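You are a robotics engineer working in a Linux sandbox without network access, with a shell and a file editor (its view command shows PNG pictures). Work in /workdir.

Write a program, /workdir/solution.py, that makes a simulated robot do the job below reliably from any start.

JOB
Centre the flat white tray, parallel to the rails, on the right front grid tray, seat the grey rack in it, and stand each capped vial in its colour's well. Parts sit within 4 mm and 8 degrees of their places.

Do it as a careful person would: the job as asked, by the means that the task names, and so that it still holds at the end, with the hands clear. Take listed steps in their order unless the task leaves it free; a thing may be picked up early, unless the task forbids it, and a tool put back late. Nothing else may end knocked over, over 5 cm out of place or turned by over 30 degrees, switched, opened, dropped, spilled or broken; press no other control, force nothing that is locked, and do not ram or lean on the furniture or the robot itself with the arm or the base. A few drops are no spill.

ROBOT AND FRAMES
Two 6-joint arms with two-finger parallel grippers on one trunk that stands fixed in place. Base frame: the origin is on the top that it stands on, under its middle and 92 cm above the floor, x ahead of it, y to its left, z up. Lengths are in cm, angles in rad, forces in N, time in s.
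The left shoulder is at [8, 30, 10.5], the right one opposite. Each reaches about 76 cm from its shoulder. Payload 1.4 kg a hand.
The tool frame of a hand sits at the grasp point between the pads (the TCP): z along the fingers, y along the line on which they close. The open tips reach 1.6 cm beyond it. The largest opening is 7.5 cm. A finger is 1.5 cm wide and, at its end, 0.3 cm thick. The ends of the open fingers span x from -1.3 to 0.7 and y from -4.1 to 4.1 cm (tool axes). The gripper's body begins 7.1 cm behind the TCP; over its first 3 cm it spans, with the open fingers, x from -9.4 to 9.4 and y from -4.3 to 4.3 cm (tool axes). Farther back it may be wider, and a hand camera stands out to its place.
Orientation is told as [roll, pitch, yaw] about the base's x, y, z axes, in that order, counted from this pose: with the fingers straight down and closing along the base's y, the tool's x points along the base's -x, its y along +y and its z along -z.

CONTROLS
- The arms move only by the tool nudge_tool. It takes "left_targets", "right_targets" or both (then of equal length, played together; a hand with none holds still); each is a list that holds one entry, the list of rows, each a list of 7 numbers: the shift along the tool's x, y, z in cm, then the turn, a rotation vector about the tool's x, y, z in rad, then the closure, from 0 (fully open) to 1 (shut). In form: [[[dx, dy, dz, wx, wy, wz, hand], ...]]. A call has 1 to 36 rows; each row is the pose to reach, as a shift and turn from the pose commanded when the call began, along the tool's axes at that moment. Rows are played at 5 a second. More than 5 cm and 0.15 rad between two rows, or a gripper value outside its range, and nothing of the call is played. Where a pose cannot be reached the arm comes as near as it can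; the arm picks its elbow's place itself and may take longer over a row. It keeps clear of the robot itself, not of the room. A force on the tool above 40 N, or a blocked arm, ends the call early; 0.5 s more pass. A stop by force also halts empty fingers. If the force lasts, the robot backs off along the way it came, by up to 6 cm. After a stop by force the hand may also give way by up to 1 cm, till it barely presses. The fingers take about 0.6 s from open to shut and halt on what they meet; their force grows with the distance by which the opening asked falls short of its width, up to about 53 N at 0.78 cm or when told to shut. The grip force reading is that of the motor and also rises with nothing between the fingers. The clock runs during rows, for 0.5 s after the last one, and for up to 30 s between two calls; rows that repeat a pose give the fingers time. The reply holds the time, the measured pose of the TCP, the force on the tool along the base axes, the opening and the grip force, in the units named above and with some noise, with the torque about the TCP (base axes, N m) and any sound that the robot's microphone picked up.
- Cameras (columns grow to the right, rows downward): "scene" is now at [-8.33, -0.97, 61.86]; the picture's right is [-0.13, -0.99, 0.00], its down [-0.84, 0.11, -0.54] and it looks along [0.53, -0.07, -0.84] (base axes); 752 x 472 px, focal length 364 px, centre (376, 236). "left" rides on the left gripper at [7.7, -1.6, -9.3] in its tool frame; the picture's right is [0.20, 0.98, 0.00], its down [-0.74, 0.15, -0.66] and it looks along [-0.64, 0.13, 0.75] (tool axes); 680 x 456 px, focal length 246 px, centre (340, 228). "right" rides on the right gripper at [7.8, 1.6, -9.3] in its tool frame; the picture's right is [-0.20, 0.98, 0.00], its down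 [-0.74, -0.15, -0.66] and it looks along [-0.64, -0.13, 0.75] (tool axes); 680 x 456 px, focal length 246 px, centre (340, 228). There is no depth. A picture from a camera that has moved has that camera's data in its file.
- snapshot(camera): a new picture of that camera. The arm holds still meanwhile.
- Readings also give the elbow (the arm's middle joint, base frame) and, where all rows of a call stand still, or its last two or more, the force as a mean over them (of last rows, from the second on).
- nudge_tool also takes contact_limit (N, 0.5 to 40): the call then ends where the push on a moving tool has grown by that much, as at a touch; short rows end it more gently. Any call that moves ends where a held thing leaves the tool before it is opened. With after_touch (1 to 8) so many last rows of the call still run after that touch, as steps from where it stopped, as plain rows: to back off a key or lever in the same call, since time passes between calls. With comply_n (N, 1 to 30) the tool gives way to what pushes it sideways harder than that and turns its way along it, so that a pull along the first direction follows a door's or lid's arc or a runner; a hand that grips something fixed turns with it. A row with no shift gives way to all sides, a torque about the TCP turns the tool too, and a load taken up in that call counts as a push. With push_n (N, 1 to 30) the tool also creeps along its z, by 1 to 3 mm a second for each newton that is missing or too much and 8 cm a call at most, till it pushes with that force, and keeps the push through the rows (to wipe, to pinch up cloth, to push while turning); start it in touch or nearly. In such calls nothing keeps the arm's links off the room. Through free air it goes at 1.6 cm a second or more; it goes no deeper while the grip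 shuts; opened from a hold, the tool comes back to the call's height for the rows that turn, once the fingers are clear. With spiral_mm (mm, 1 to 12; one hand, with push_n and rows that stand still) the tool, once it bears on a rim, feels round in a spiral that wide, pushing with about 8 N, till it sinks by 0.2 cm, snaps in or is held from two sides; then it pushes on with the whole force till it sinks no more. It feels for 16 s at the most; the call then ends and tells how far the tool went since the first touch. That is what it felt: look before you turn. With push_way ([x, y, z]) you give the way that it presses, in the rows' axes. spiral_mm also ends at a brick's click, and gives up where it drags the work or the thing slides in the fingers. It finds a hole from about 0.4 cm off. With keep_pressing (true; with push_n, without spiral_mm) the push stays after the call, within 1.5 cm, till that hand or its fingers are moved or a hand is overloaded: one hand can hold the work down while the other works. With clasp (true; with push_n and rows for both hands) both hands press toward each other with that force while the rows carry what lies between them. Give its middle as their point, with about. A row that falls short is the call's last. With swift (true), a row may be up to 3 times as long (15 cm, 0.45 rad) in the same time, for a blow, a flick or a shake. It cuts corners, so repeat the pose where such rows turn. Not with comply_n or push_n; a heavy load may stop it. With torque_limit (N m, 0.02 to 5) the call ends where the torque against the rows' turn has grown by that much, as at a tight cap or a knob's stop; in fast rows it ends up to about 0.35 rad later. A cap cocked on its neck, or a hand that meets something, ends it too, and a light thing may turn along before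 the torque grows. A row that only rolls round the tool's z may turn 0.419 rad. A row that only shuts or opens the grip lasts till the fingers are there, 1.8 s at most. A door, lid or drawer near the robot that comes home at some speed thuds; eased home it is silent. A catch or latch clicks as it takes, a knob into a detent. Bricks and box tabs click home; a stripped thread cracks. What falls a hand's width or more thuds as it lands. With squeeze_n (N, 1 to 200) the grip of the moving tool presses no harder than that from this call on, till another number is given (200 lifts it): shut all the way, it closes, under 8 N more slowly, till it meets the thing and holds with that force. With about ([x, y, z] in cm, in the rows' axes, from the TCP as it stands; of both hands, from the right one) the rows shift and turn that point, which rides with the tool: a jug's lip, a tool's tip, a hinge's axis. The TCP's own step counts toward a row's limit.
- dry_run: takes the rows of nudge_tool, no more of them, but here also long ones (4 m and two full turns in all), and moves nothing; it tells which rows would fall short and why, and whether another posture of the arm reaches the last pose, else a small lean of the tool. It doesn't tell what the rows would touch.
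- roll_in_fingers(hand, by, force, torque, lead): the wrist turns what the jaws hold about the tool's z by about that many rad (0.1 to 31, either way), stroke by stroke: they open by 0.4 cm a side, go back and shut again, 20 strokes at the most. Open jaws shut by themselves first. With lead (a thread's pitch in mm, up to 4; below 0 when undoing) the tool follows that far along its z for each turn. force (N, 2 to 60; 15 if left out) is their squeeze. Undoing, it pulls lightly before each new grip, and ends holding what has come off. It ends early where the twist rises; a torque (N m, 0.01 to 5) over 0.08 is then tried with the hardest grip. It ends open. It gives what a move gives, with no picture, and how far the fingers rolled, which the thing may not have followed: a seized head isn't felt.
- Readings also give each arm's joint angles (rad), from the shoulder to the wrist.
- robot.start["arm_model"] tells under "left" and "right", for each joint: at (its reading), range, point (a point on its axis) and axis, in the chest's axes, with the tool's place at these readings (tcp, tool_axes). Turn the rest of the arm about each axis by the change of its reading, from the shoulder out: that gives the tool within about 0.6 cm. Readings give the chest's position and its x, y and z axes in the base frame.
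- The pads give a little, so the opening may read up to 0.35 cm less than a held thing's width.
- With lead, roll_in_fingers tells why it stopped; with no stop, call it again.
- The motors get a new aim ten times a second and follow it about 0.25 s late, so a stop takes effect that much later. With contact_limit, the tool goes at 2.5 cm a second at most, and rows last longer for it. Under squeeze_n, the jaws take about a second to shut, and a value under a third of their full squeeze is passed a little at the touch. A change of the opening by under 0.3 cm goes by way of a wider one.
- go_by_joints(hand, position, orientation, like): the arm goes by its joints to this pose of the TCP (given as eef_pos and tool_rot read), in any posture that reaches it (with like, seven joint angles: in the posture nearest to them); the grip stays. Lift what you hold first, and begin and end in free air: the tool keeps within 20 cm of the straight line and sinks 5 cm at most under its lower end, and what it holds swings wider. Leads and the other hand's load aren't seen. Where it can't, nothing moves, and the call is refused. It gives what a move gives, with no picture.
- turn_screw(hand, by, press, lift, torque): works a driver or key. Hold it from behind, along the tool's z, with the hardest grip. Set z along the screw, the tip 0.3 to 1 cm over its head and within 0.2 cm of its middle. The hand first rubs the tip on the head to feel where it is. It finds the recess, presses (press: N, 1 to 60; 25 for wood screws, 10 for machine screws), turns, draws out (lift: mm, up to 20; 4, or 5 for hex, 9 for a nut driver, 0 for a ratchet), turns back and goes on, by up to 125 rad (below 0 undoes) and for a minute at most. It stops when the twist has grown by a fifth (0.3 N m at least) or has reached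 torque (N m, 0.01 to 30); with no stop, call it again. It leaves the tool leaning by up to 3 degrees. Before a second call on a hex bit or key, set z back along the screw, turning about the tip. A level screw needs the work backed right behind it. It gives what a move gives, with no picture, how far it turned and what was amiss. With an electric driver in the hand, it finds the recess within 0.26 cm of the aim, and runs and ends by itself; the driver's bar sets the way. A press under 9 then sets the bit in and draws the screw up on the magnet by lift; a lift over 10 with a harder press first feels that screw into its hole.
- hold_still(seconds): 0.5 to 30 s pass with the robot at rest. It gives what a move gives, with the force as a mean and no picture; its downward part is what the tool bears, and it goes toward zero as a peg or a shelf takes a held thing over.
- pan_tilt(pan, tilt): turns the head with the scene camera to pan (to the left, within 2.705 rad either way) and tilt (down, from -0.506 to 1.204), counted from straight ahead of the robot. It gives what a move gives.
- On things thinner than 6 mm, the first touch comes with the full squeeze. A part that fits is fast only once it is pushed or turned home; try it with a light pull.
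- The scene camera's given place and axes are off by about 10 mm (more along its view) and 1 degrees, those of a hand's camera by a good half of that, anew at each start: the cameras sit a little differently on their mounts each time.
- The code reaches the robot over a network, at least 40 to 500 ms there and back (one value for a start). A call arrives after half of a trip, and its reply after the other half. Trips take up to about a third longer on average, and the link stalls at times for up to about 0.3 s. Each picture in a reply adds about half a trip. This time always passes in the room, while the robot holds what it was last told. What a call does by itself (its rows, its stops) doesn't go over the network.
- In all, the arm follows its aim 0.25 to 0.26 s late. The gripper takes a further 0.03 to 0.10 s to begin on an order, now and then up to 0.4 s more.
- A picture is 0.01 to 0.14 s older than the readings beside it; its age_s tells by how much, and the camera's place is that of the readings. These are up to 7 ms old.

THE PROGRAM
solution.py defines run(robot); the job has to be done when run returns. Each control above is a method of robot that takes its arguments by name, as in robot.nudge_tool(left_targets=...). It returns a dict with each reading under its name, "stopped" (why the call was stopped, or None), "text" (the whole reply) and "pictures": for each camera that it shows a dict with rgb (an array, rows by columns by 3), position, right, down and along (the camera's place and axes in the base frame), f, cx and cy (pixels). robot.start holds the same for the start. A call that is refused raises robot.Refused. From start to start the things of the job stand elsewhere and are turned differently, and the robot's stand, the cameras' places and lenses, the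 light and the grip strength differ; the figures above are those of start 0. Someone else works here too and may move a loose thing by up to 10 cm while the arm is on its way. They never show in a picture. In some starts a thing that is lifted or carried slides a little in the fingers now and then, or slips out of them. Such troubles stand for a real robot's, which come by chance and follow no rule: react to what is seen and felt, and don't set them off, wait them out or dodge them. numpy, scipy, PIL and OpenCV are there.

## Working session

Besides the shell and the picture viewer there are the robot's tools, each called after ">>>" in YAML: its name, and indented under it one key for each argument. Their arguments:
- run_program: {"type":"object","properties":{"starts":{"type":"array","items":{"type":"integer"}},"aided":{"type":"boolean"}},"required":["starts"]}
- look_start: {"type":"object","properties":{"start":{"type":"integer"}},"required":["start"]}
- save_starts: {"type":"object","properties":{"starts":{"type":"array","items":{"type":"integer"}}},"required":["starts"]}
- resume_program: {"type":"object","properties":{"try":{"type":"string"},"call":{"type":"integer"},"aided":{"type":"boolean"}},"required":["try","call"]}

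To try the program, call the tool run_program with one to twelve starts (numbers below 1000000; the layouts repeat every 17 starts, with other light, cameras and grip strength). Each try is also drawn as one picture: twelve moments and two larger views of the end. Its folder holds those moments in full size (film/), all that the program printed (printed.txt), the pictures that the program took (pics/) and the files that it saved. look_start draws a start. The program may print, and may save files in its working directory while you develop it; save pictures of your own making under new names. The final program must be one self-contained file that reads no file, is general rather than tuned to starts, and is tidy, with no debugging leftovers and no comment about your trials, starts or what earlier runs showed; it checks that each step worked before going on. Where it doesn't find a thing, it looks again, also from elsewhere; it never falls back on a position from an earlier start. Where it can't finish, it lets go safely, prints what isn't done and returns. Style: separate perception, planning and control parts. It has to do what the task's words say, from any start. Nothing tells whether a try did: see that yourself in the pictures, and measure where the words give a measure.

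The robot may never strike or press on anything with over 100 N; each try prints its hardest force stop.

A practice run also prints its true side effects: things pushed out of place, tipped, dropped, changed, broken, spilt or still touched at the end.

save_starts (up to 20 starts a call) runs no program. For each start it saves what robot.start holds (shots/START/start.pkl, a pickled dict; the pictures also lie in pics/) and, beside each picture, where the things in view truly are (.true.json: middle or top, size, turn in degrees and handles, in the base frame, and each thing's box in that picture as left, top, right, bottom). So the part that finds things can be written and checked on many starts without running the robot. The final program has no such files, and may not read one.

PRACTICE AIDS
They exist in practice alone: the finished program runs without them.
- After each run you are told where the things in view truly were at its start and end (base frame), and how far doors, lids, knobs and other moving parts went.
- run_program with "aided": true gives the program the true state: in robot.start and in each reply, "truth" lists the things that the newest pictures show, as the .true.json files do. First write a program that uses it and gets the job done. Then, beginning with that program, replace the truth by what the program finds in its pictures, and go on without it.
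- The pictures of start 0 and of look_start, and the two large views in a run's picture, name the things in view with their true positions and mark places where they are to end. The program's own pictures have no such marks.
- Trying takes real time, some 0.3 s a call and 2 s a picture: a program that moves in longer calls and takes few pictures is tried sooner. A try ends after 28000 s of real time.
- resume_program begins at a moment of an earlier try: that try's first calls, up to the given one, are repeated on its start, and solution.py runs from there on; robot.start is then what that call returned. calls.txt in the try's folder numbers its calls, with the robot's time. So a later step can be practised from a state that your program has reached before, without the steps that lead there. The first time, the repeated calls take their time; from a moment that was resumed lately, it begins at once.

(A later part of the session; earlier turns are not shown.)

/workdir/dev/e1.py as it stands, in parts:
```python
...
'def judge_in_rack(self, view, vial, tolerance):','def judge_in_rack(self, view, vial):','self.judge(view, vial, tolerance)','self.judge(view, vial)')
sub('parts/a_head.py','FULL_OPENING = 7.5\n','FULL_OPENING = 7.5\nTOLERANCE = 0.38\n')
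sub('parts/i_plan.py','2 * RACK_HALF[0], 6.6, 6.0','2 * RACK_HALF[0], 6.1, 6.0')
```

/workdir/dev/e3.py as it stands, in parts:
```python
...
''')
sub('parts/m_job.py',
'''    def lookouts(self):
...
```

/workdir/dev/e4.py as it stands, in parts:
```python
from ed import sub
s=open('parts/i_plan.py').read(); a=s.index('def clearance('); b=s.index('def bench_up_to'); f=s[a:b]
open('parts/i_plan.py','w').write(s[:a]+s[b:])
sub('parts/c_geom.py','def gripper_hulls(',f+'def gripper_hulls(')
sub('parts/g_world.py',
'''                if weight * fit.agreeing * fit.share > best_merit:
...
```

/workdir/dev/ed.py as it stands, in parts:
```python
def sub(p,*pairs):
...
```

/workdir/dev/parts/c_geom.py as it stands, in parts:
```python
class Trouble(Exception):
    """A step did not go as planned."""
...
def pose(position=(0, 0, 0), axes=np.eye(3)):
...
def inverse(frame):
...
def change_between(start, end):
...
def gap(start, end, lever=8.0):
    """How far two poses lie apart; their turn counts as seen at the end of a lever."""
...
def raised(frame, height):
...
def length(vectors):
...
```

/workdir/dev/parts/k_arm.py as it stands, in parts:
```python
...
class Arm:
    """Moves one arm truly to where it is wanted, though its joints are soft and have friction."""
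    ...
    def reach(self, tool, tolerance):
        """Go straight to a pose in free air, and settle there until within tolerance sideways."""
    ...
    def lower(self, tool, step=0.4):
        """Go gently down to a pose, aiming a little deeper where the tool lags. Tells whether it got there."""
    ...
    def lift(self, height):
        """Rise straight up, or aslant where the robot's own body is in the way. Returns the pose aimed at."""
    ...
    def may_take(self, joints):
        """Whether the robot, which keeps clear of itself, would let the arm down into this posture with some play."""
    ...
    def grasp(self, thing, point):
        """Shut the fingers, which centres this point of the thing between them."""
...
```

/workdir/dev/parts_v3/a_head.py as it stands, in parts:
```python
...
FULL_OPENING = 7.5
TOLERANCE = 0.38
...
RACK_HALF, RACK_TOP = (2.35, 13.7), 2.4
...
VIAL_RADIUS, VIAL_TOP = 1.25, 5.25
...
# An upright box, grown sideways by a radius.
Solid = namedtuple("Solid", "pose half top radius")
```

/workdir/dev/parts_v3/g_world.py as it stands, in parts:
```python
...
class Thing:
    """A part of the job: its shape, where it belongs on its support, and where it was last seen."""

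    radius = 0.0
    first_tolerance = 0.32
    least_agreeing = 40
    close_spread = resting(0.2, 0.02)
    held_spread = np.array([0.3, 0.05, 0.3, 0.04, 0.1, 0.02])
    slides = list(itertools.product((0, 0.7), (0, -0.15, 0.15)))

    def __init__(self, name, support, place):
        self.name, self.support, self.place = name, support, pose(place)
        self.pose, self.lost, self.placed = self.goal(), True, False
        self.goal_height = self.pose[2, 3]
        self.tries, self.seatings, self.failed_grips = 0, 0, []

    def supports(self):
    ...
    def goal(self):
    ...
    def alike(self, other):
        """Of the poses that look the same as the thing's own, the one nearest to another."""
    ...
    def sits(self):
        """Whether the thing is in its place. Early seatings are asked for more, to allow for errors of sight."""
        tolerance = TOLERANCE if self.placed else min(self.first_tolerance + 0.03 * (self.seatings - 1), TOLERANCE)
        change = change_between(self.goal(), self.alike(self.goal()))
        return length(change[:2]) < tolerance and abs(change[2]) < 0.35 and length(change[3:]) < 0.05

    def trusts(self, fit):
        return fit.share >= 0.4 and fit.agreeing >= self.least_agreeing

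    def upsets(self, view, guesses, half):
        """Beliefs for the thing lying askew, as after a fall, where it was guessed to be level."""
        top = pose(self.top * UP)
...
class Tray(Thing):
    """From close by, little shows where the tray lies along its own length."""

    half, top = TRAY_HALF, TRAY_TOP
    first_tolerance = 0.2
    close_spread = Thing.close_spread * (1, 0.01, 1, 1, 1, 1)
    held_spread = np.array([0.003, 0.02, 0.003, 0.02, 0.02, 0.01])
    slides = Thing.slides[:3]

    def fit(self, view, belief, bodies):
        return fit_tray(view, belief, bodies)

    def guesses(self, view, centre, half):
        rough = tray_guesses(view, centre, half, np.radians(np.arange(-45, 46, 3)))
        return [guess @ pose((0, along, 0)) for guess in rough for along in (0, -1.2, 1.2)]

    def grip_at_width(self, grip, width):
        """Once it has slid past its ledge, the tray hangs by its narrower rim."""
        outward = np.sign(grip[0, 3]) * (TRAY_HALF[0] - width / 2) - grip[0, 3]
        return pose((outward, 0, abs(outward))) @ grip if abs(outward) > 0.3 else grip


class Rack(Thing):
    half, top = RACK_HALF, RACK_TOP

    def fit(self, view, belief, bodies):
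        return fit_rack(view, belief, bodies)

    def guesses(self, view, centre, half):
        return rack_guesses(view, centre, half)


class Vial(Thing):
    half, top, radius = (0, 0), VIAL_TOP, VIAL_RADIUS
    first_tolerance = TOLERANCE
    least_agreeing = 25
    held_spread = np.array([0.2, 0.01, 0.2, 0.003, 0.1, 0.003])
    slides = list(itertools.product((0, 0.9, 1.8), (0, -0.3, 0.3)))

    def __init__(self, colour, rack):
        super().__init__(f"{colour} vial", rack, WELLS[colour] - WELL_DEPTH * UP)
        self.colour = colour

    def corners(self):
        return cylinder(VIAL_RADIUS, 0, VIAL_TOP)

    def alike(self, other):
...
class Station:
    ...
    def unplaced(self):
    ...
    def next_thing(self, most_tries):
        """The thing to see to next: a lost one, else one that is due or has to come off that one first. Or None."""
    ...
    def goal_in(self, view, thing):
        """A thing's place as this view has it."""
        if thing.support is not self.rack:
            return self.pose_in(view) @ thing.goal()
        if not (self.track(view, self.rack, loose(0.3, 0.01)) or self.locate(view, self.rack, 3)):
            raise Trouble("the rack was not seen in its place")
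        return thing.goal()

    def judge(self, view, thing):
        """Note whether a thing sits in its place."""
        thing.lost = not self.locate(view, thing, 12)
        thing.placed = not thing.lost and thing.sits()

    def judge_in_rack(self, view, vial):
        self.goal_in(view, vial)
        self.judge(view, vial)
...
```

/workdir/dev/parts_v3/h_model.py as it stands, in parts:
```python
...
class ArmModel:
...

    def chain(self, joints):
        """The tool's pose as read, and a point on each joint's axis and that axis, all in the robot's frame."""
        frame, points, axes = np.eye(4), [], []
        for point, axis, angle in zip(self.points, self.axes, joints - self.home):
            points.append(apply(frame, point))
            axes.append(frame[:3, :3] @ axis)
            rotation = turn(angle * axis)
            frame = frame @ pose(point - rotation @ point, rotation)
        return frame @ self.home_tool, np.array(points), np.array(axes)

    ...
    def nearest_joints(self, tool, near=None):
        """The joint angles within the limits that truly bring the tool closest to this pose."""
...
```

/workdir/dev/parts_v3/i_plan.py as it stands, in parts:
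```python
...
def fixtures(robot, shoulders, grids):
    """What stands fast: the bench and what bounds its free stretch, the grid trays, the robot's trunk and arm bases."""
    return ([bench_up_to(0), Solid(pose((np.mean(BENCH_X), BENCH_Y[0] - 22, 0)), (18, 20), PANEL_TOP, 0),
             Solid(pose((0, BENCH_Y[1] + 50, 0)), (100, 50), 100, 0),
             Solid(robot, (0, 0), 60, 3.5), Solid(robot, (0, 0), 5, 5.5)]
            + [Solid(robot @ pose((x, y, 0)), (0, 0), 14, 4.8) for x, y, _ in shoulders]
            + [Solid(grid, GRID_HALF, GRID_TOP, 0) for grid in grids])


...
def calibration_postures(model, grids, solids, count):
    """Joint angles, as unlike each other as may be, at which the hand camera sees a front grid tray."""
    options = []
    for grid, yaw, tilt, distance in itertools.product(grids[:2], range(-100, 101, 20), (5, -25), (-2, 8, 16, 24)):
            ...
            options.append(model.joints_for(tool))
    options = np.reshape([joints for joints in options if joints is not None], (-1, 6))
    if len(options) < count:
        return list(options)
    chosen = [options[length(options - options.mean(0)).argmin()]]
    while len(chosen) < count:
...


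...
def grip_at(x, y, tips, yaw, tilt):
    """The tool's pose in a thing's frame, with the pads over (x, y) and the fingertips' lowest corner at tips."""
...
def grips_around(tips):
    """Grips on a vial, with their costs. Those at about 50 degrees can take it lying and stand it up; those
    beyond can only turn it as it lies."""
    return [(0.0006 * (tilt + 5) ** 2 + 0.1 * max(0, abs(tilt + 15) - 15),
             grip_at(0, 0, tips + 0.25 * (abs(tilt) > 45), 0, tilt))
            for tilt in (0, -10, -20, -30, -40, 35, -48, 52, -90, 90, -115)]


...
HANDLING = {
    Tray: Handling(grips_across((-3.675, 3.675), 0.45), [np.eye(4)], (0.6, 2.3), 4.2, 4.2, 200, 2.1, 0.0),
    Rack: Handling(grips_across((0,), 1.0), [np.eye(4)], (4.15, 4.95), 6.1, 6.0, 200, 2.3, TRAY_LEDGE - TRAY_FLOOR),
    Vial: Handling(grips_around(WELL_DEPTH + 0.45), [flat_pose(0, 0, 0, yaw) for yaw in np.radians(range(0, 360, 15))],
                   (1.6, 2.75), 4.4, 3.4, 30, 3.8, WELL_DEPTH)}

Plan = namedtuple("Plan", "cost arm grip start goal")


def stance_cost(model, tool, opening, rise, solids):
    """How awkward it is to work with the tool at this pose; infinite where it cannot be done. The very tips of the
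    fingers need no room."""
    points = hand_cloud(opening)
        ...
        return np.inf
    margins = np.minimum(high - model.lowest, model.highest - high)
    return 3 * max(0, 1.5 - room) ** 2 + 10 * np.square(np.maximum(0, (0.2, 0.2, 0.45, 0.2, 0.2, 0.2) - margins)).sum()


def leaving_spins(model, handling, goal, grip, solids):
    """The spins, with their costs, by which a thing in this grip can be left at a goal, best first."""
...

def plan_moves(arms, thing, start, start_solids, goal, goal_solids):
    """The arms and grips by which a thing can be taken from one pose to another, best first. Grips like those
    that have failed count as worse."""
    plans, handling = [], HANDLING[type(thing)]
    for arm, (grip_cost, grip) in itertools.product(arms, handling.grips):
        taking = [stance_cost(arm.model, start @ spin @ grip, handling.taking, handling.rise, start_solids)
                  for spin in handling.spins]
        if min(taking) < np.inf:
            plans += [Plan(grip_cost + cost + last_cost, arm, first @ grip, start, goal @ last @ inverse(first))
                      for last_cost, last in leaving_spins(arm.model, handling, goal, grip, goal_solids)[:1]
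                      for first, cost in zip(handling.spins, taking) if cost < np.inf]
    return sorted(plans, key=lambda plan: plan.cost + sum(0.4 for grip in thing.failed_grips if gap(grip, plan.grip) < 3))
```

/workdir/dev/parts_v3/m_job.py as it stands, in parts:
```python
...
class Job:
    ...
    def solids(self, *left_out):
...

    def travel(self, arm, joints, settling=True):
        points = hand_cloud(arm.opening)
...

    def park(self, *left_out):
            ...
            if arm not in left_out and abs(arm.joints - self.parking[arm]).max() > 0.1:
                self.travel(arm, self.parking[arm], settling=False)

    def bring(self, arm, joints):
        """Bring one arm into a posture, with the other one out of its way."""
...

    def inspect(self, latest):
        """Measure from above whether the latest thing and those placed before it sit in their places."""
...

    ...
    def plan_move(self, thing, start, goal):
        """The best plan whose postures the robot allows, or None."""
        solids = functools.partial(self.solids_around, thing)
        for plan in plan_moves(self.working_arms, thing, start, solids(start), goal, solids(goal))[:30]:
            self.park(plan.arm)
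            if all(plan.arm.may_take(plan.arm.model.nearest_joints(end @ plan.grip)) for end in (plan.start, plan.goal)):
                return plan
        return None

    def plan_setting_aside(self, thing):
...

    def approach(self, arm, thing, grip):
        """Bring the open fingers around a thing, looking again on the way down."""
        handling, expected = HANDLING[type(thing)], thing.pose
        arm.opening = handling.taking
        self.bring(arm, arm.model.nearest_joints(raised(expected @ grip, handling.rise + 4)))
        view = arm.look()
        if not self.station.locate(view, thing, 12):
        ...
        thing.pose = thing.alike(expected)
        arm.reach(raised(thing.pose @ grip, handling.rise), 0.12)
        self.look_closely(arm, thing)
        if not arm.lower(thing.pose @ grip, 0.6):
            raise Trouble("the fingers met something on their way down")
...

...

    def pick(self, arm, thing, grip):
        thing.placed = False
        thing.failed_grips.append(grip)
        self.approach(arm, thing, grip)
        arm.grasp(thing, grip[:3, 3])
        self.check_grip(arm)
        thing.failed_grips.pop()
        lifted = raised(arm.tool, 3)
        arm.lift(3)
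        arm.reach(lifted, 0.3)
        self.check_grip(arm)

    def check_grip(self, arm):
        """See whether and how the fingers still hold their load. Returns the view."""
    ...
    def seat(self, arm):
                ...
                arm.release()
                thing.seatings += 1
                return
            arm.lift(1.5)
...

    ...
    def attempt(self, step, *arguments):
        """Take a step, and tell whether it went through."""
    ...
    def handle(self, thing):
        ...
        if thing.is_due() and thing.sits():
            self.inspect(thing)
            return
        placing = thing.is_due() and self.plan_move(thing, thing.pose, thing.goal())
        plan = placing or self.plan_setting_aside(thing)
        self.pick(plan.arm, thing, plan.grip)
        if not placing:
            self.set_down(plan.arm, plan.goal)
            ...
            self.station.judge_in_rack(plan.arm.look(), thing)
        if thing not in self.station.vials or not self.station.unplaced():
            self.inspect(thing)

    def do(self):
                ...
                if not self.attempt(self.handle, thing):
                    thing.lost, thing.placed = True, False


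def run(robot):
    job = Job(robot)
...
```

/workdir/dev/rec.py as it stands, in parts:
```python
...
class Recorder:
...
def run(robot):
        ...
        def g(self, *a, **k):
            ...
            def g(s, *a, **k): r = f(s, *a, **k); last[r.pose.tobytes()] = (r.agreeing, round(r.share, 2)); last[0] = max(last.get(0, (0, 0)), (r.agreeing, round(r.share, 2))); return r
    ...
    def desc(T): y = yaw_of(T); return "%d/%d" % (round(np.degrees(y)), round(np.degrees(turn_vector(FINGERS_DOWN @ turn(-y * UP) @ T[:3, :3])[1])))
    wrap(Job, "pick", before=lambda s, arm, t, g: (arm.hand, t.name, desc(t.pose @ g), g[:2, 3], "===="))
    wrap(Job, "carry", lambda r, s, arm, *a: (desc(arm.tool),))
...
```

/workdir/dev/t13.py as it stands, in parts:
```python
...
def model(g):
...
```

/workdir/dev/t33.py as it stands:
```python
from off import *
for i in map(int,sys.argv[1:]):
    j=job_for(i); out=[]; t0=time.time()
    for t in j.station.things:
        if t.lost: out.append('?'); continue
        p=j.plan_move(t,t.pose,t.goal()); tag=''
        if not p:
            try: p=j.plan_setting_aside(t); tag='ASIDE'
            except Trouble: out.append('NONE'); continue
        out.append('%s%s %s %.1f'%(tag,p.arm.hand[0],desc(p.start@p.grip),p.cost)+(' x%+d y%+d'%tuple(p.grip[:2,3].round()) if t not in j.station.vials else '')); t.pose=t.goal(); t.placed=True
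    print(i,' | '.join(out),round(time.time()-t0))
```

```bash
cd /workdir/dev; python3 - <<'E'
from ed import sub
sub('parts/i_plan.py',
'''            + [Solid(robot @ pose((x, y, 0)), (0, 0), 14, 4.8) for x, y, _ in shoulders]
''','''            + [Solid(robot @ pose((x, y, 0)), *shape) for x, y, _ in shoulders for shape in ARM_BASE]
''',
'''    options = np.reshape([joints for joints in options if joints is not None], (-1, 6))
    if len(options) < count:
        return list(options)
''','''    options = np.array([joints for joints in options if joints is not None and model.margins(joints).min() > 0.06])
    if len(options) < count:
        return list(options)
''',
'''    margins = np.minimum(high - model.lowest, model.highest - high)
    return 3 * max(0, 1.5 - room) ** 2 + 10 * np.square(np.maximum(0, (0.2, 0.2, 0.45, 0.2, 0.2, 0.2) - margins)).sum()
''','''    strain = np.maximum(0, (0.2, 0.2, 0.45, 0.2, 0.2, 0.2) - model.margins(high))
    return 3 * max(0, 1.5 - room) ** 2 + 10 * strain @ strain
''',
'''    beyond can only turn it as it lies."""
    return [(0.0006 * (tilt + 5) ** 2 + 0.1 * max(0, abs(tilt + 15) - 15),
             grip_at(0, 0, tips + 0.25 * (abs(tilt) > 45), 0, tilt))
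            for tilt in (0, -10, -20, -30, -40, 35, -48, 52, -90, 90, -115)]
''','''    beyond can only turn it as it lies."""
    return [(0.0006 * (tilt + 5) ** 2 + 0.1 * max(0, abs(tilt + 15) - 15),
             grip_at(0, 0, tips + 0.25 * (abs(tilt) > 45), 0, tilt))
            for tilt in (0, -10, -20, -30, -40, 35, -48, 52, -90, 90, -115)]
''')
sub('parts/h_model.py','''    def chain(self, joints):''','''    def margins(self, joints):
        return np.minimum(joints - self.lowest, self.highest - joints)

    def chain(self, joints):''')
sub('parts/a_head.py','''Solid = namedtuple("Solid", "pose half top radius")
''','''Solid = namedtuple("Solid", "pose half top radius")

# An arm's base as solids: its column, and the ridge over its foot plate that the robot keeps the hands out of.
ARM_BASE = [((0, 0), 14, 4.8), ((0, 10), 7, 0)]
''')
E
```

```text
(no output)
```

```bash
cd /workdir; grep -h -B1 -E "judge (white|grey)" runs/01[89]*/trace.txt | grep locate | cut -c1-120
```

```text
82   locate True white [ 0.17  0.03  2.75  0.03 -0.52  0.1 ] (347, 0.97) (347, 0.97) T [0.2 0.1] z3.7 f2.8 y0 t0
116   locate True white [ 0.12  0.02  2.8  -0.   -0.53  0.06] (105, 0.91) (105, 0.91) T [0.2 0.1] z3.7 f2.8 y0 t0
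116   locate True grey [ 0.13  0.1   3.35  0.06 -0.08  0.18] (336, 1.0) (336, 1.0) T [0.2 0.1] z4.5 f3.3 y0 t0
330   locate True white [ 0.12  0.02  2.78 -0.02 -0.33  0.05] (98, 0.96) (98, 0.96) T [0.1 0.1] z3.7 f2.8 y0 t0
330   locate True grey [ 0.3   0.05  3.34  0.07 -0.42 -0.19] (216, 1.0) (216, 1.0) T [0.2 0.1] z4.5 f3.3 y0 t0
84   locate True white [-0.37 -0.47  2.75  0.05 -0.45  0.45] (347, 0.97) (347, 0.97) T [-0.3 -0.4] z3.7 f2.8 y0 t0
122   locate True white [ 0.44  0.17  2.74  0.02 -0.4   0.15] (340, 0.96) (340, 0.96) T [0.4 0.2] z3.7 f2.8 y0 t0
158   locate True white [-0.01  0.13  2.75 -0.02 -0.45  0.16] (342, 0.96) (342, 0.96) T [-0.1  0.2] z3.7 f2.8 y0 t0
190   locate True white [-0.02  0.13  2.78 -0.03 -0.63  0.17] (109, 0.84) (109, 0.84) T [-0.1  0.2] z3.7 f2.8 y0 t0
190   locate True grey [ 0.17  0.27  3.35 -0.   -0.08  0.3 ] (336, 1.0) (336, 1.0) T [0.1 0.3] z4.5 f3.3 y0 t0
381   locate True white [-0.07  0.1   2.81  0.01 -0.41  0.18] (96, 0.92) (96, 0.92) T [-0.1  0.2] z3.7 f2.8 y0 t0
381   locate True grey [ 0.06  0.16  3.36  0.01 -0.53  0.11] (223, 1.0) (223, 1.0) T [0.  0.2] z4.5 f3.3 y0 t0
109   locate True white [ 0.02  0.    2.72  0.06 -0.16 -0.05] (337, 0.96) (337, 0.96) T [0.1 0.1] z3.7 f2.8 y0 t0
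160   locate True white [-0.    0.07  2.81 -0.06 -0.46 -0.11] (143, 0.86) (143, 0.86) T [0.  0.1] z3.7 f2.8 y0 t0
160   locate True grey [-0.08  0.15  3.33  0.01 -0.31 -0.3 ] (336, 1.0) (336, 1.0) T [-0.2  0.2] z4.5 f3.3 y0 t0
81   locate True white [ 0.12  0.1   2.74  0.07 -0.52  0.14] (344, 0.97) (344, 0.97) T [0.1 0.2] z3.7 f2.8 y0 t0
118   locate True white [ 0.08  0.16  2.78 -0.1  -0.5  -0.06] (100, 0.9) (100, 0.9) T [0.1 0.2] z3.7 f2.8 y0 t0
118   locate True grey [ 0.09 -0.1   3.34  0.07 -0.07  0.28] (335, 1.0) (335, 1.0) T [ 0.  -0.1] z4.5 f3.3 y0 t0
322   locate True white [ 0.04  0.07  2.8   0.02 -0.34  0.11] (95, 0.95) (95, 0.95) T [0.1 0.2] z3.7 f2.8 y0 t0
322   locate True grey [-0.01 -0.13  3.35  0.04 -0.45  0.38] (227, 1.0) (227, 1.0) T [-0.1 -0.1] z4.5 f3.3 y0 t0
98   locate True white [-0.12 -0.14  2.69  0.08 -0.25  0.18] (334, 0.94) (334, 0.94) T [-0.2 -0.1] z3.7 f2.8 y0 t0
129   locate True white [-0.12 -0.17  2.76  0.1  -0.7   0.22] (153, 0.9) (153, 0.9) T [-0.2 -0.1] z3.7 f2.8 y0 t0
129   locate True grey [-0.16 -0.16  3.31  0.05 -0.44  0.33] (336, 1.0) (336, 1.0) T [-0.2 -0.1] z4.5 f3.3 y0 t0
320   locate True white [-0.14 -0.16  2.75  0.04 -0.48  0.2 ] (111, 0.87) (111, 0.87) T [-0.2 -0.1] z3.7 f2.8 y0 t0
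320   locate True grey [-0.25 -0.21  3.31  0.03 -0.46  0.42] (218, 1.0) (218, 1.0) T [-0.3 -0.2] z4.5 f3.3 y0 t0
91 locate True white [-0.01 0.09 2.71 0.02 -0.16 -0.02] (337, 0.95) T [0. 0.1] z3.7 f2.8 y0 t0
118 locate True white [-0.01 0.06 2.76 0.15 -0.62 0.05] (144, 0.87) T [0. 0.1] z3.7 f2.8 y0 t0
118 locate True grey [-0.05 -0.02 3.32 0.03 -0.12 0.27] (336, 1.0) T [0. 0.] z4.5 f3.3 y0 t0
300 locate True white [ 0. 0.06 2.76 0.15 -0.83 0.03] (105, 0.86) T [-0.1 0.1] z3.7 f2.8 y0 t0
300 locate True grey [-0.11 0.05 3.32 0. -0.07 0.26] (221, 1.0) T [-0.2 0.1] z4.5 f3.3 y0 t0
81 locate True white [-0.04 0.1 2.76 0.01 -0.43 0.51] (299, 0.84) T [0. 0.1] z3.7 f2.8 y0 t0
115 locate True white [-0.02 0.12 2.77 -0.02 -0.55 0.42] (104, 0.9) T [0. 0.1] z3.7 f2.8 y0 t0
115 locate True grey [-0.02 0.01 3.34 0.04 -0.25 0.37] (336, 1.0) T [0. 0.] z4.5 f3.3 y0 t0
293 locate True white [-0.02 0.15 2.76 -0.1 -0.55 0.39] (95, 0.95) T [-0.1 0.1] z3.7 f2.8 y0 t0
293 locate True grey [-0.19 0.1 3.34 0.11 -0.15 0.63] (213, 1.0) T [-0.2 0.1] z4.5 f3.3 y1 t0
80 locate True white [ 0.05 -0.04 2.69 0.07 -0.24 0.55] (332, 0.93) T [0. 0.] z3.7 f2.8 y0 t0
111 locate True white [ 0.05 -0.04 2.73 -0.03 -0.47 0.51] (119, 0.87) T [0. 0.] z3.7 f2.8 y0 t0
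111 locate True grey [ 0.16 -0.01 3.31 0.01 -0.15 0.53] (336, 1.0) T [0.1 0. ] z4.5 f3.3 y0 t0
84 locate True white [ 0.2 -0.24 2.74 0.07 -0.23 3.37] (336, 0.96) T [ 0.2 -0.2] z3.7 f2.8 y3 t0
112 locate True white [ 0.1 0.03 2.74 0.09 -0.25 0.3 ] (339, 0.96) T [0.2 0.1] z3.7 f2.8 y0 t0
143 locate True white [ 0.11 0.02 2.81 0.12 -0.85 0.33] (156, 0.91) T [0.2 0.1] z3.7 f2.8 y0 t0
143 locate True grey [ 0.14 0.02 3.37 0.05 -0.27 0.16] (336, 1.0) T [0.2 0. ] z4.5 f3.3 y0 t0
317 locate True white [ 0.12 0. 2.79 0.13 -1.05 0.3 ] (106, 0.93) T [0.1 0.1] z3.7 f2.8 y0 t0
317 locate True grey [ 0.07 -0.04 3.35 0.11 -0.11 0.34] (221, 1.0) T [0. 0.] z4.5 f3.3 y0 t0
86 locate True white [ 0.07 -0.14 2.72 0.09 -0.27 -0.03] (337, 0.95) T [ 0.1 -0.1] z3.7 f2.8 y0 t0
117 locate True white [ 0.06 -0.14 2.78 0.01 -0.57 -0.06] (114, 0.84) T [ 0.1 -0.1] z3.7 f2.8 y0 t0
117 locate True grey [ 0.2 -0.16 3.33 -0.02 -0.37 -0.31] (336, 1.0) T [ 0.2 -0.1] z4.5 f3.3 y0 t0
303 locate True white [ 0.06 -0.15 2.77 0.01 -0.63 -0.06] (92, 0.85) T [ 0. -0.1] z3.7 f2.8 y0 t0
303 locate True grey [ 0.16 -0.19 3.32 -0.06 -0.22 -0.39] (214, 1.0) T [ 0.1 -0.2] z4.5 f3.3 y0 t0
110 locate True white [-0.04 -0.14 2.74 0.02 -0.46 -0.35] (340, 0.96) T [-0.1 -0.1] z3.7 f2.8 y0 t0
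143 locate True white [-0.04 -0.11 2.77 -0.03 -0.7 -0.35] (110, 0.88) T [ 0. -0.1] z3.7 f2.8 y0 t0
143 locate True grey [ 0.04 -0.2 3.33 0.1 -0.08 -0.27] (336, 1.0) T [ 0.1 -0.2] z4.5 f3.3 y0 t0
340 locate True white [-0.09 -0.14 2.8 -0.17 -0.63 -0.5 ] (61, 0.79) T [-0.1 -0.1] z3.7 f2.8 y0 t0
340 locate True grey [-0.07 -0.1 3.35 0.04 -0.45 -0.36] (213, 1.0) T [-0.1 -0.1] z4.5 f3.3 y0 t0
383 locate True white [-0.08 -0.07 2.79 -0.16 -0.68 -0.46] (104, 0.94) T [-0.1 -0.1] z3.7 f2.8 y0 t0
383 locate True grey [-0.17 0.01 3.34 0.04 -0.43 -0.52] (218, 1.0) T [-0.2 0. ] z4.5 f3.3 y-1 t0
```

```bash
cd /workdir/dev; python3 - <<'E'
from ed import sub
sub('parts/g_world.py',
'''    first_tolerance = 0.32
''','''    first_tolerance, last_tolerance = 0.2, TOLERANCE
''',
'''        self.tries, self.seatings, self.failed_grips = 0, 0, []
''','''        self.tolerance = self.first_tolerance
        self.tries, self.seatings, self.failed_grips = 0, 0, []
''',
'''        """Whether the thing is in its place. Early seatings are asked for more, to allow for errors of sight."""
        tolerance = TOLERANCE if self.placed else min(self.first_tolerance + 0.03 * (self.seatings - 1), TOLERANCE)
        change = change_between(self.goal(), self.alike(self.goal()))
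        return length(change[:2]) < tolerance and abs(change[2]) < 0.35 and length(change[3:]) < 0.05
''','''        change = change_between(self.goal(), self.alike(self.goal()))
        return length(change[:2]) < self.tolerance and abs(change[2]) < 0.35 and length(change[3:]) < 0.05

    def note_seating(self):
        """Early seatings are asked for more than the job's tolerance, to allow for errors of sight."""
        self.tolerance = min(self.first_tolerance + 0.03 * self.seatings, self.last_tolerance)
        self.seatings += 1
''',
'''    first_tolerance = 0.2
    close''','''    close''',
'''class Rack(Thing):
    half, top = RACK_HALF, RACK_TOP
''','''class Rack(Thing):
    """Once the rack is down in the tray's pocket, that keeps it in its place."""

    half, top = RACK_HALF, RACK_TOP
    first_tolerance, last_tolerance = 0.32, 0.46
''',
'''class Vial(Thing):
    half, top, radius = (0, 0), VIAL_TOP, VIAL_RADIUS
    first_tolerance = TOLERANCE
''','''class Vial(Thing):
    """Once a vial is down in its well, that centres it more finely than the cameras can tell."""

    half, top, radius = (0, 0), VIAL_TOP, VIAL_RADIUS
    first_tolerance, last_tolerance = 0.6, 0.8
''',
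'''            raise Trouble("the rack was not seen in its place")
''','''            self.rack.lost, self.rack.placed = True, False
            raise Trouble("the rack was not seen in its place")
''',
'''        thing.placed = not thing.lost and thing.sits()
''','''        thing.placed = not thing.lost and thing.sits()
        if thing.placed:
            thing.tolerance = thing.last_tolerance
''')
sub('parts/i_plan.py',
'''Plan = namedtuple("Plan", "cost arm grip start goal")
''','''# A move. The open fingers may come down off the grip's middle by aside, opened that much wider on either side.
Plan = namedtuple("Plan", "cost arm grip aside start goal")
''',
'''    """The arms and grips by which a thing can be taken from one pose to another, best first. Grips like those
    that have failed count as worse."""
''','''    """The moves by which a thing can be taken from one pose to another, best first. Grips like those that have
    failed count as worse."""
''',
'''            plans += [Plan(grip_cost + cost + last_cost, arm, first @ grip, start, goal @ last @ inverse(first))
                      for last_cost, last in leaving_spins(arm.model, handling, goal, grip, goal_solids)[:1]
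                      for first, cost in zip(handling.spins, taking) if cost < np.inf]
    return sorted(plans, key=lambda plan: plan.cost + sum(0.4 for grip in thing.failed_grips if gap(grip, plan.grip) < 3))
''','''            plans += [Plan(grip_cost + cost + last_cost + 0.5 * abs(side), arm, first @ grip, side * sidestep,
                           start, goal @ last @ inverse(first))
                      for last_cost, last in leaving_spins(arm.model, handling, goal, grip, goal_solids)[:1]
                      for first, cost in zip(handling.spins, taking) if cost < np.inf for side in (0, 1, -1)]
    plans.sort(key=lambda plan: plan.cost + sum(0.4 for grip in thing.failed_grips if gap(grip, plan.grip) < 3))
    for plan in plans:
        stance, opening = taking_stance(handling, plan)
        if stance_cost(plan.arm.model, start @ stance, opening, handling.rise, start_solids) < np.inf:
            yield plan
''',
'''    plans, handling = [], HANDLING[type(thing)]
''','''    plans, handling = [], HANDLING[type(thing)]
    sidestep = min(1.0, (FULL_OPENING - handling.taking) / 2)
''',
'''def plan_moves(''','''def taking_stance(handling, plan):
    """The pose of the open hand in the thing's frame, and its opening."""
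    return plan.grip @ pose((0, plan.aside, 0)), handling.taking + 2 * abs(plan.aside)


def plan_moves(''')
sub('parts/m_job.py',
'''    def travel(self, arm, joints, settling=True):''','''    def travel(self, arm, joints, settling=Arm.SETTLING):''',
'''settling=False)''','''settling=0)''',
'''        solids = functools.partial(self.solids_around, thing)
        for plan in plan_moves(self.working_arms, thing, start, solids(start), goal, solids(goal))[:30]:
            self.park(plan.arm)
            if all(plan.arm.may_take(plan.arm.model.nearest_joints(end @ plan.grip)) for end in (plan.start, plan.goal)):
                return plan
''','''        solids = functools.partial(self.solids_around, thing)
        for plan in plan_moves(self.working_arms, thing, start, solids(start), goal, solids(goal)):
            self.park(plan.arm)
            ends = plan.start @ taking_stance(HANDLING[type(thing)], plan)[0], plan.goal @ plan.grip
            if all(plan.arm.may_take(plan.arm.model.nearest_joints(end)) for end in ends):
                return plan
''',
'''    def approach(self, arm, thing, grip):
        """Bring the open fingers around a thing, looking again on the way down."""
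        handling, expected = HANDLING[type(thing)], thing.pose
        arm.opening = handling.taking
        self.bring(arm, arm.model.nearest_joints(raised(expected @ grip, handling.rise + 4)))
''','''    def approach(self, thing, plan):
        """Bring the open fingers around a thing, looking again on the way down."""
        arm, handling, expected = plan.arm, HANDLING[type(thing)], thing.pose
        stance, arm.opening = taking_stance(handling, plan)
        self.bring(arm, arm.model.nearest_joints(raised(expected @ stance, handling.rise + 4)))
''',
'''arm.reach(raised(thing.pose @ grip, handling.rise), 0.12)''','''arm.reach(raised(thing.pose @ stance, handling.rise), 0.12)''',
'''arm.lower(thing.pose @ grip, 0.6)''','''arm.lower(thing.pose @ stance, 0.6)''',
'''    def pick(self, arm, thing, grip):
        thing.placed = False
        thing.failed_grips.append(grip)
        self.approach(arm, thing, grip)
        arm.grasp(thing, grip[:3, 3])
        self.check_grip(arm)
        thing.failed_grips.pop()
        lifted = raised(arm.tool, 3)
        arm.lift(3)
        arm.reach(lifted, 0.3)
''','''    def pick(self, thing, plan):
        arm, thing.placed = plan.arm, False
        thing.failed_grips.append(plan.grip)
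        self.approach(thing, plan)
        arm.grasp(thing, plan.grip[:3, 3])
        self.check_grip(arm)
        thing.failed_grips.pop()
        arm.reach(arm.lift(3), 0.3)
''',
'''                thing.seatings += 1
''','''                thing.note_seating()
''',
'''        self.pick(plan.arm, thing, plan.grip)
''','''        self.pick(thing, plan)
''',
'''        if thing not in self.station.vials or not self.station.unplaced():
            self.inspect(thing)
''','''        else:
            self.inspect(thing)
''',
'''                    thing.lost, thing.placed = True, False
''','''                    thing.lost, thing.placed = True, False
            if not self.station.next_thing(self.MOST_TRIES):
                self.attempt(self.inspect)
''',
'''    def inspect(self, latest):''','''    def inspect(self, latest=None):''')
sub('rec.py','''before=lambda s, arm, t, g: (arm.hand, t.name, desc(t.pose @ g), g[:2, 3], "====")''','''before=lambda s, t, p: (p.arm.hand, t.name, desc(t.pose @ p.grip), p.grip[:2, 3], p.aside, round(p.cost, 1), "====")''')
E
bash build.sh dev; time python3 t33.py 0 1 2 3 4 5 6 7 8 > /tmp/a.txt & python3 t33.py 9 10 11 12 13 14 15 16 > /tmp/b.txt; wait; cat /tmp/a.txt /tmp/b.txt
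```

```text
0 r 90/0 1.4 x-4 y+0 | r -86/0 1.0 x+0 y+0 | l -135/-20 0.4 | r 0/-30 0.4 | r 105/-30 0.5 | r 45/-48 4.3 | r 0/-20 0.1 | r 0/-20 0.1 34
1 r -90/0 1.3 x-4 y+0 | r -95/0 0.0 x+0 y+0 | r 0/-10 0.0 | r 0/-10 0.0 | r 15/-10 0.0 | r 0/-10 0.0 | r 75/0 0.0 | r 0/-10 0.0 33
2 r 90/0 1.4 x-4 y+0 | r -73/0 0.7 x+0 y+0 | l 0/-20 0.3 | r 60/-30 0.4 | r 60/-30 0.4 | r 0/-20 0.1 | r 0/-20 0.1 | r 0/-20 0.1 32
3 r 90/-10 1.8 x-4 y+0 | l -76/-30 1.4 x+0 y+0 | l 15/-20 0.1 | l 30/-30 0.5 | r 60/-30 0.4 | r 75/-40 1.8 | r 0/-20 0.1 | r 60/-20 0.1 31
4 r 90/-10 1.8 x-4 y+0 | l -87/-40 1.2 x+0 y+1 | l -105/-20 0.2 | l -135/-30 0.5 | r 60/-30 0.4 | r 30/-30 0.4 | r 30/-20 0.1 | r 45/-30 0.4 28
5 r 90/0 1.3 x-4 y+0 | r 90/0 1.9 x+0 y+0 | l -165/-30 0.4 | r 0/-20 0.4 | r 0/-20 0.1 | r 0/-20 0.1 | r 0/-20 0.1 | r 0/-20 0.1 34
6 r -90/-20 2.2 x-4 y+0 | r -73/0 0.0 x+0 y+0 | r 0/-10 0.0 | r -30/0 0.6 | r -30/35 6.3 | r 165/-10 0.1 | r 0/-10 0.1 | r 0/-10 0.2 32
7 r 90/0 1.4 x-4 y+0 | r -101/0 0.6 x+0 y+0 | l -120/-20 0.3 | r 0/-30 0.4 | r 60/-30 0.4 | r 120/-30 0.4 | r 0/-20 0.1 | r 15/-20 0.1 34
8 r 90/0 1.3 x-4 y+0 | r -102/0 0.4 x+0 y+0 | l 0/-30 0.4 | r 0/-20 0.4 | r 30/-20 0.1 | r 0/-20 0.1 | r 0/-20 0.1 | r 30/-30 0.4 40
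9 r 90/-10 1.8 x-4 y+0 | l -98/-40 1.2 x+0 y+1 | l -120/-20 0.2 | l -120/-30 0.5 | r 0/-30 0.4 | r 15/-30 0.4 | r 0/-20 0.1 | r 75/-40 2.3 32
10 r 90/-30 2.9 x-4 y+0 | l -86/-20 0.6 x+0 y+0 | l -150/-10 0.2 | l 0/-20 0.2 | l -120/-20 0.2 | ? | l 0/-30 0.4 | l -90/-30 2.4 27
11 r -90/0 1.3 x-4 y+0 | r -85/20 1.0 x+0 y+0 | r 0/-10 0.0 | r 150/-10 0.1 | r 30/0 0.1 | r 60/0 0.0 | r 15/-10 0.0 | r 0/-10 0.0 32
12 r 90/0 1.3 x-4 y+0 | r -90/0 0.1 x+0 y+0 | l 15/-30 0.4 | r 0/-20 0.4 | r 0/-20 0.1 | r 60/-40 1.7 | r 0/-20 0.1 | r 30/-20 0.1 33
13 r -90/0 1.3 x-4 y+0 | r -104/0 0.4 x+0 y+0 | r 90/-10 0.0 | r 45/-10 0.0 | r 0/-10 0.0 | r 0/-10 0.0 | r 120/0 0.1 | r 45/-10 0.0 33
14 r -90/0 1.3 x-4 y+0 | r -105/0 0.3 x+0 y+0 | r 45/-20 0.1 | r 0/-20 0.1 | r 45/-20 0.1 | r 45/-30 0.4 | r 0/0 0.1 | r 150/0 0.1 38
15 r -90/-20 2.2 x-4 y+0 | r -69/0 0.0 x+0 y+0 | r 60/-10 0.0 | r -45/0 0.3 | r 105/0 0.3 | r 120/0 0.1 | r 0/-10 0.1 | r 0/-10 0.2 38
16 r 90/-30 2.9 x-4 y+0 | l -120/-20 0.6 x+0 y+0 | l -90/-10 0.1 | l 30/-20 0.2 | l 60/-20 0.5 | ? | r 60/-30 0.4 | r 90/-30 0.4 29
real	4m59.245s
user	4m37.156s
sys	0m0.159s
```

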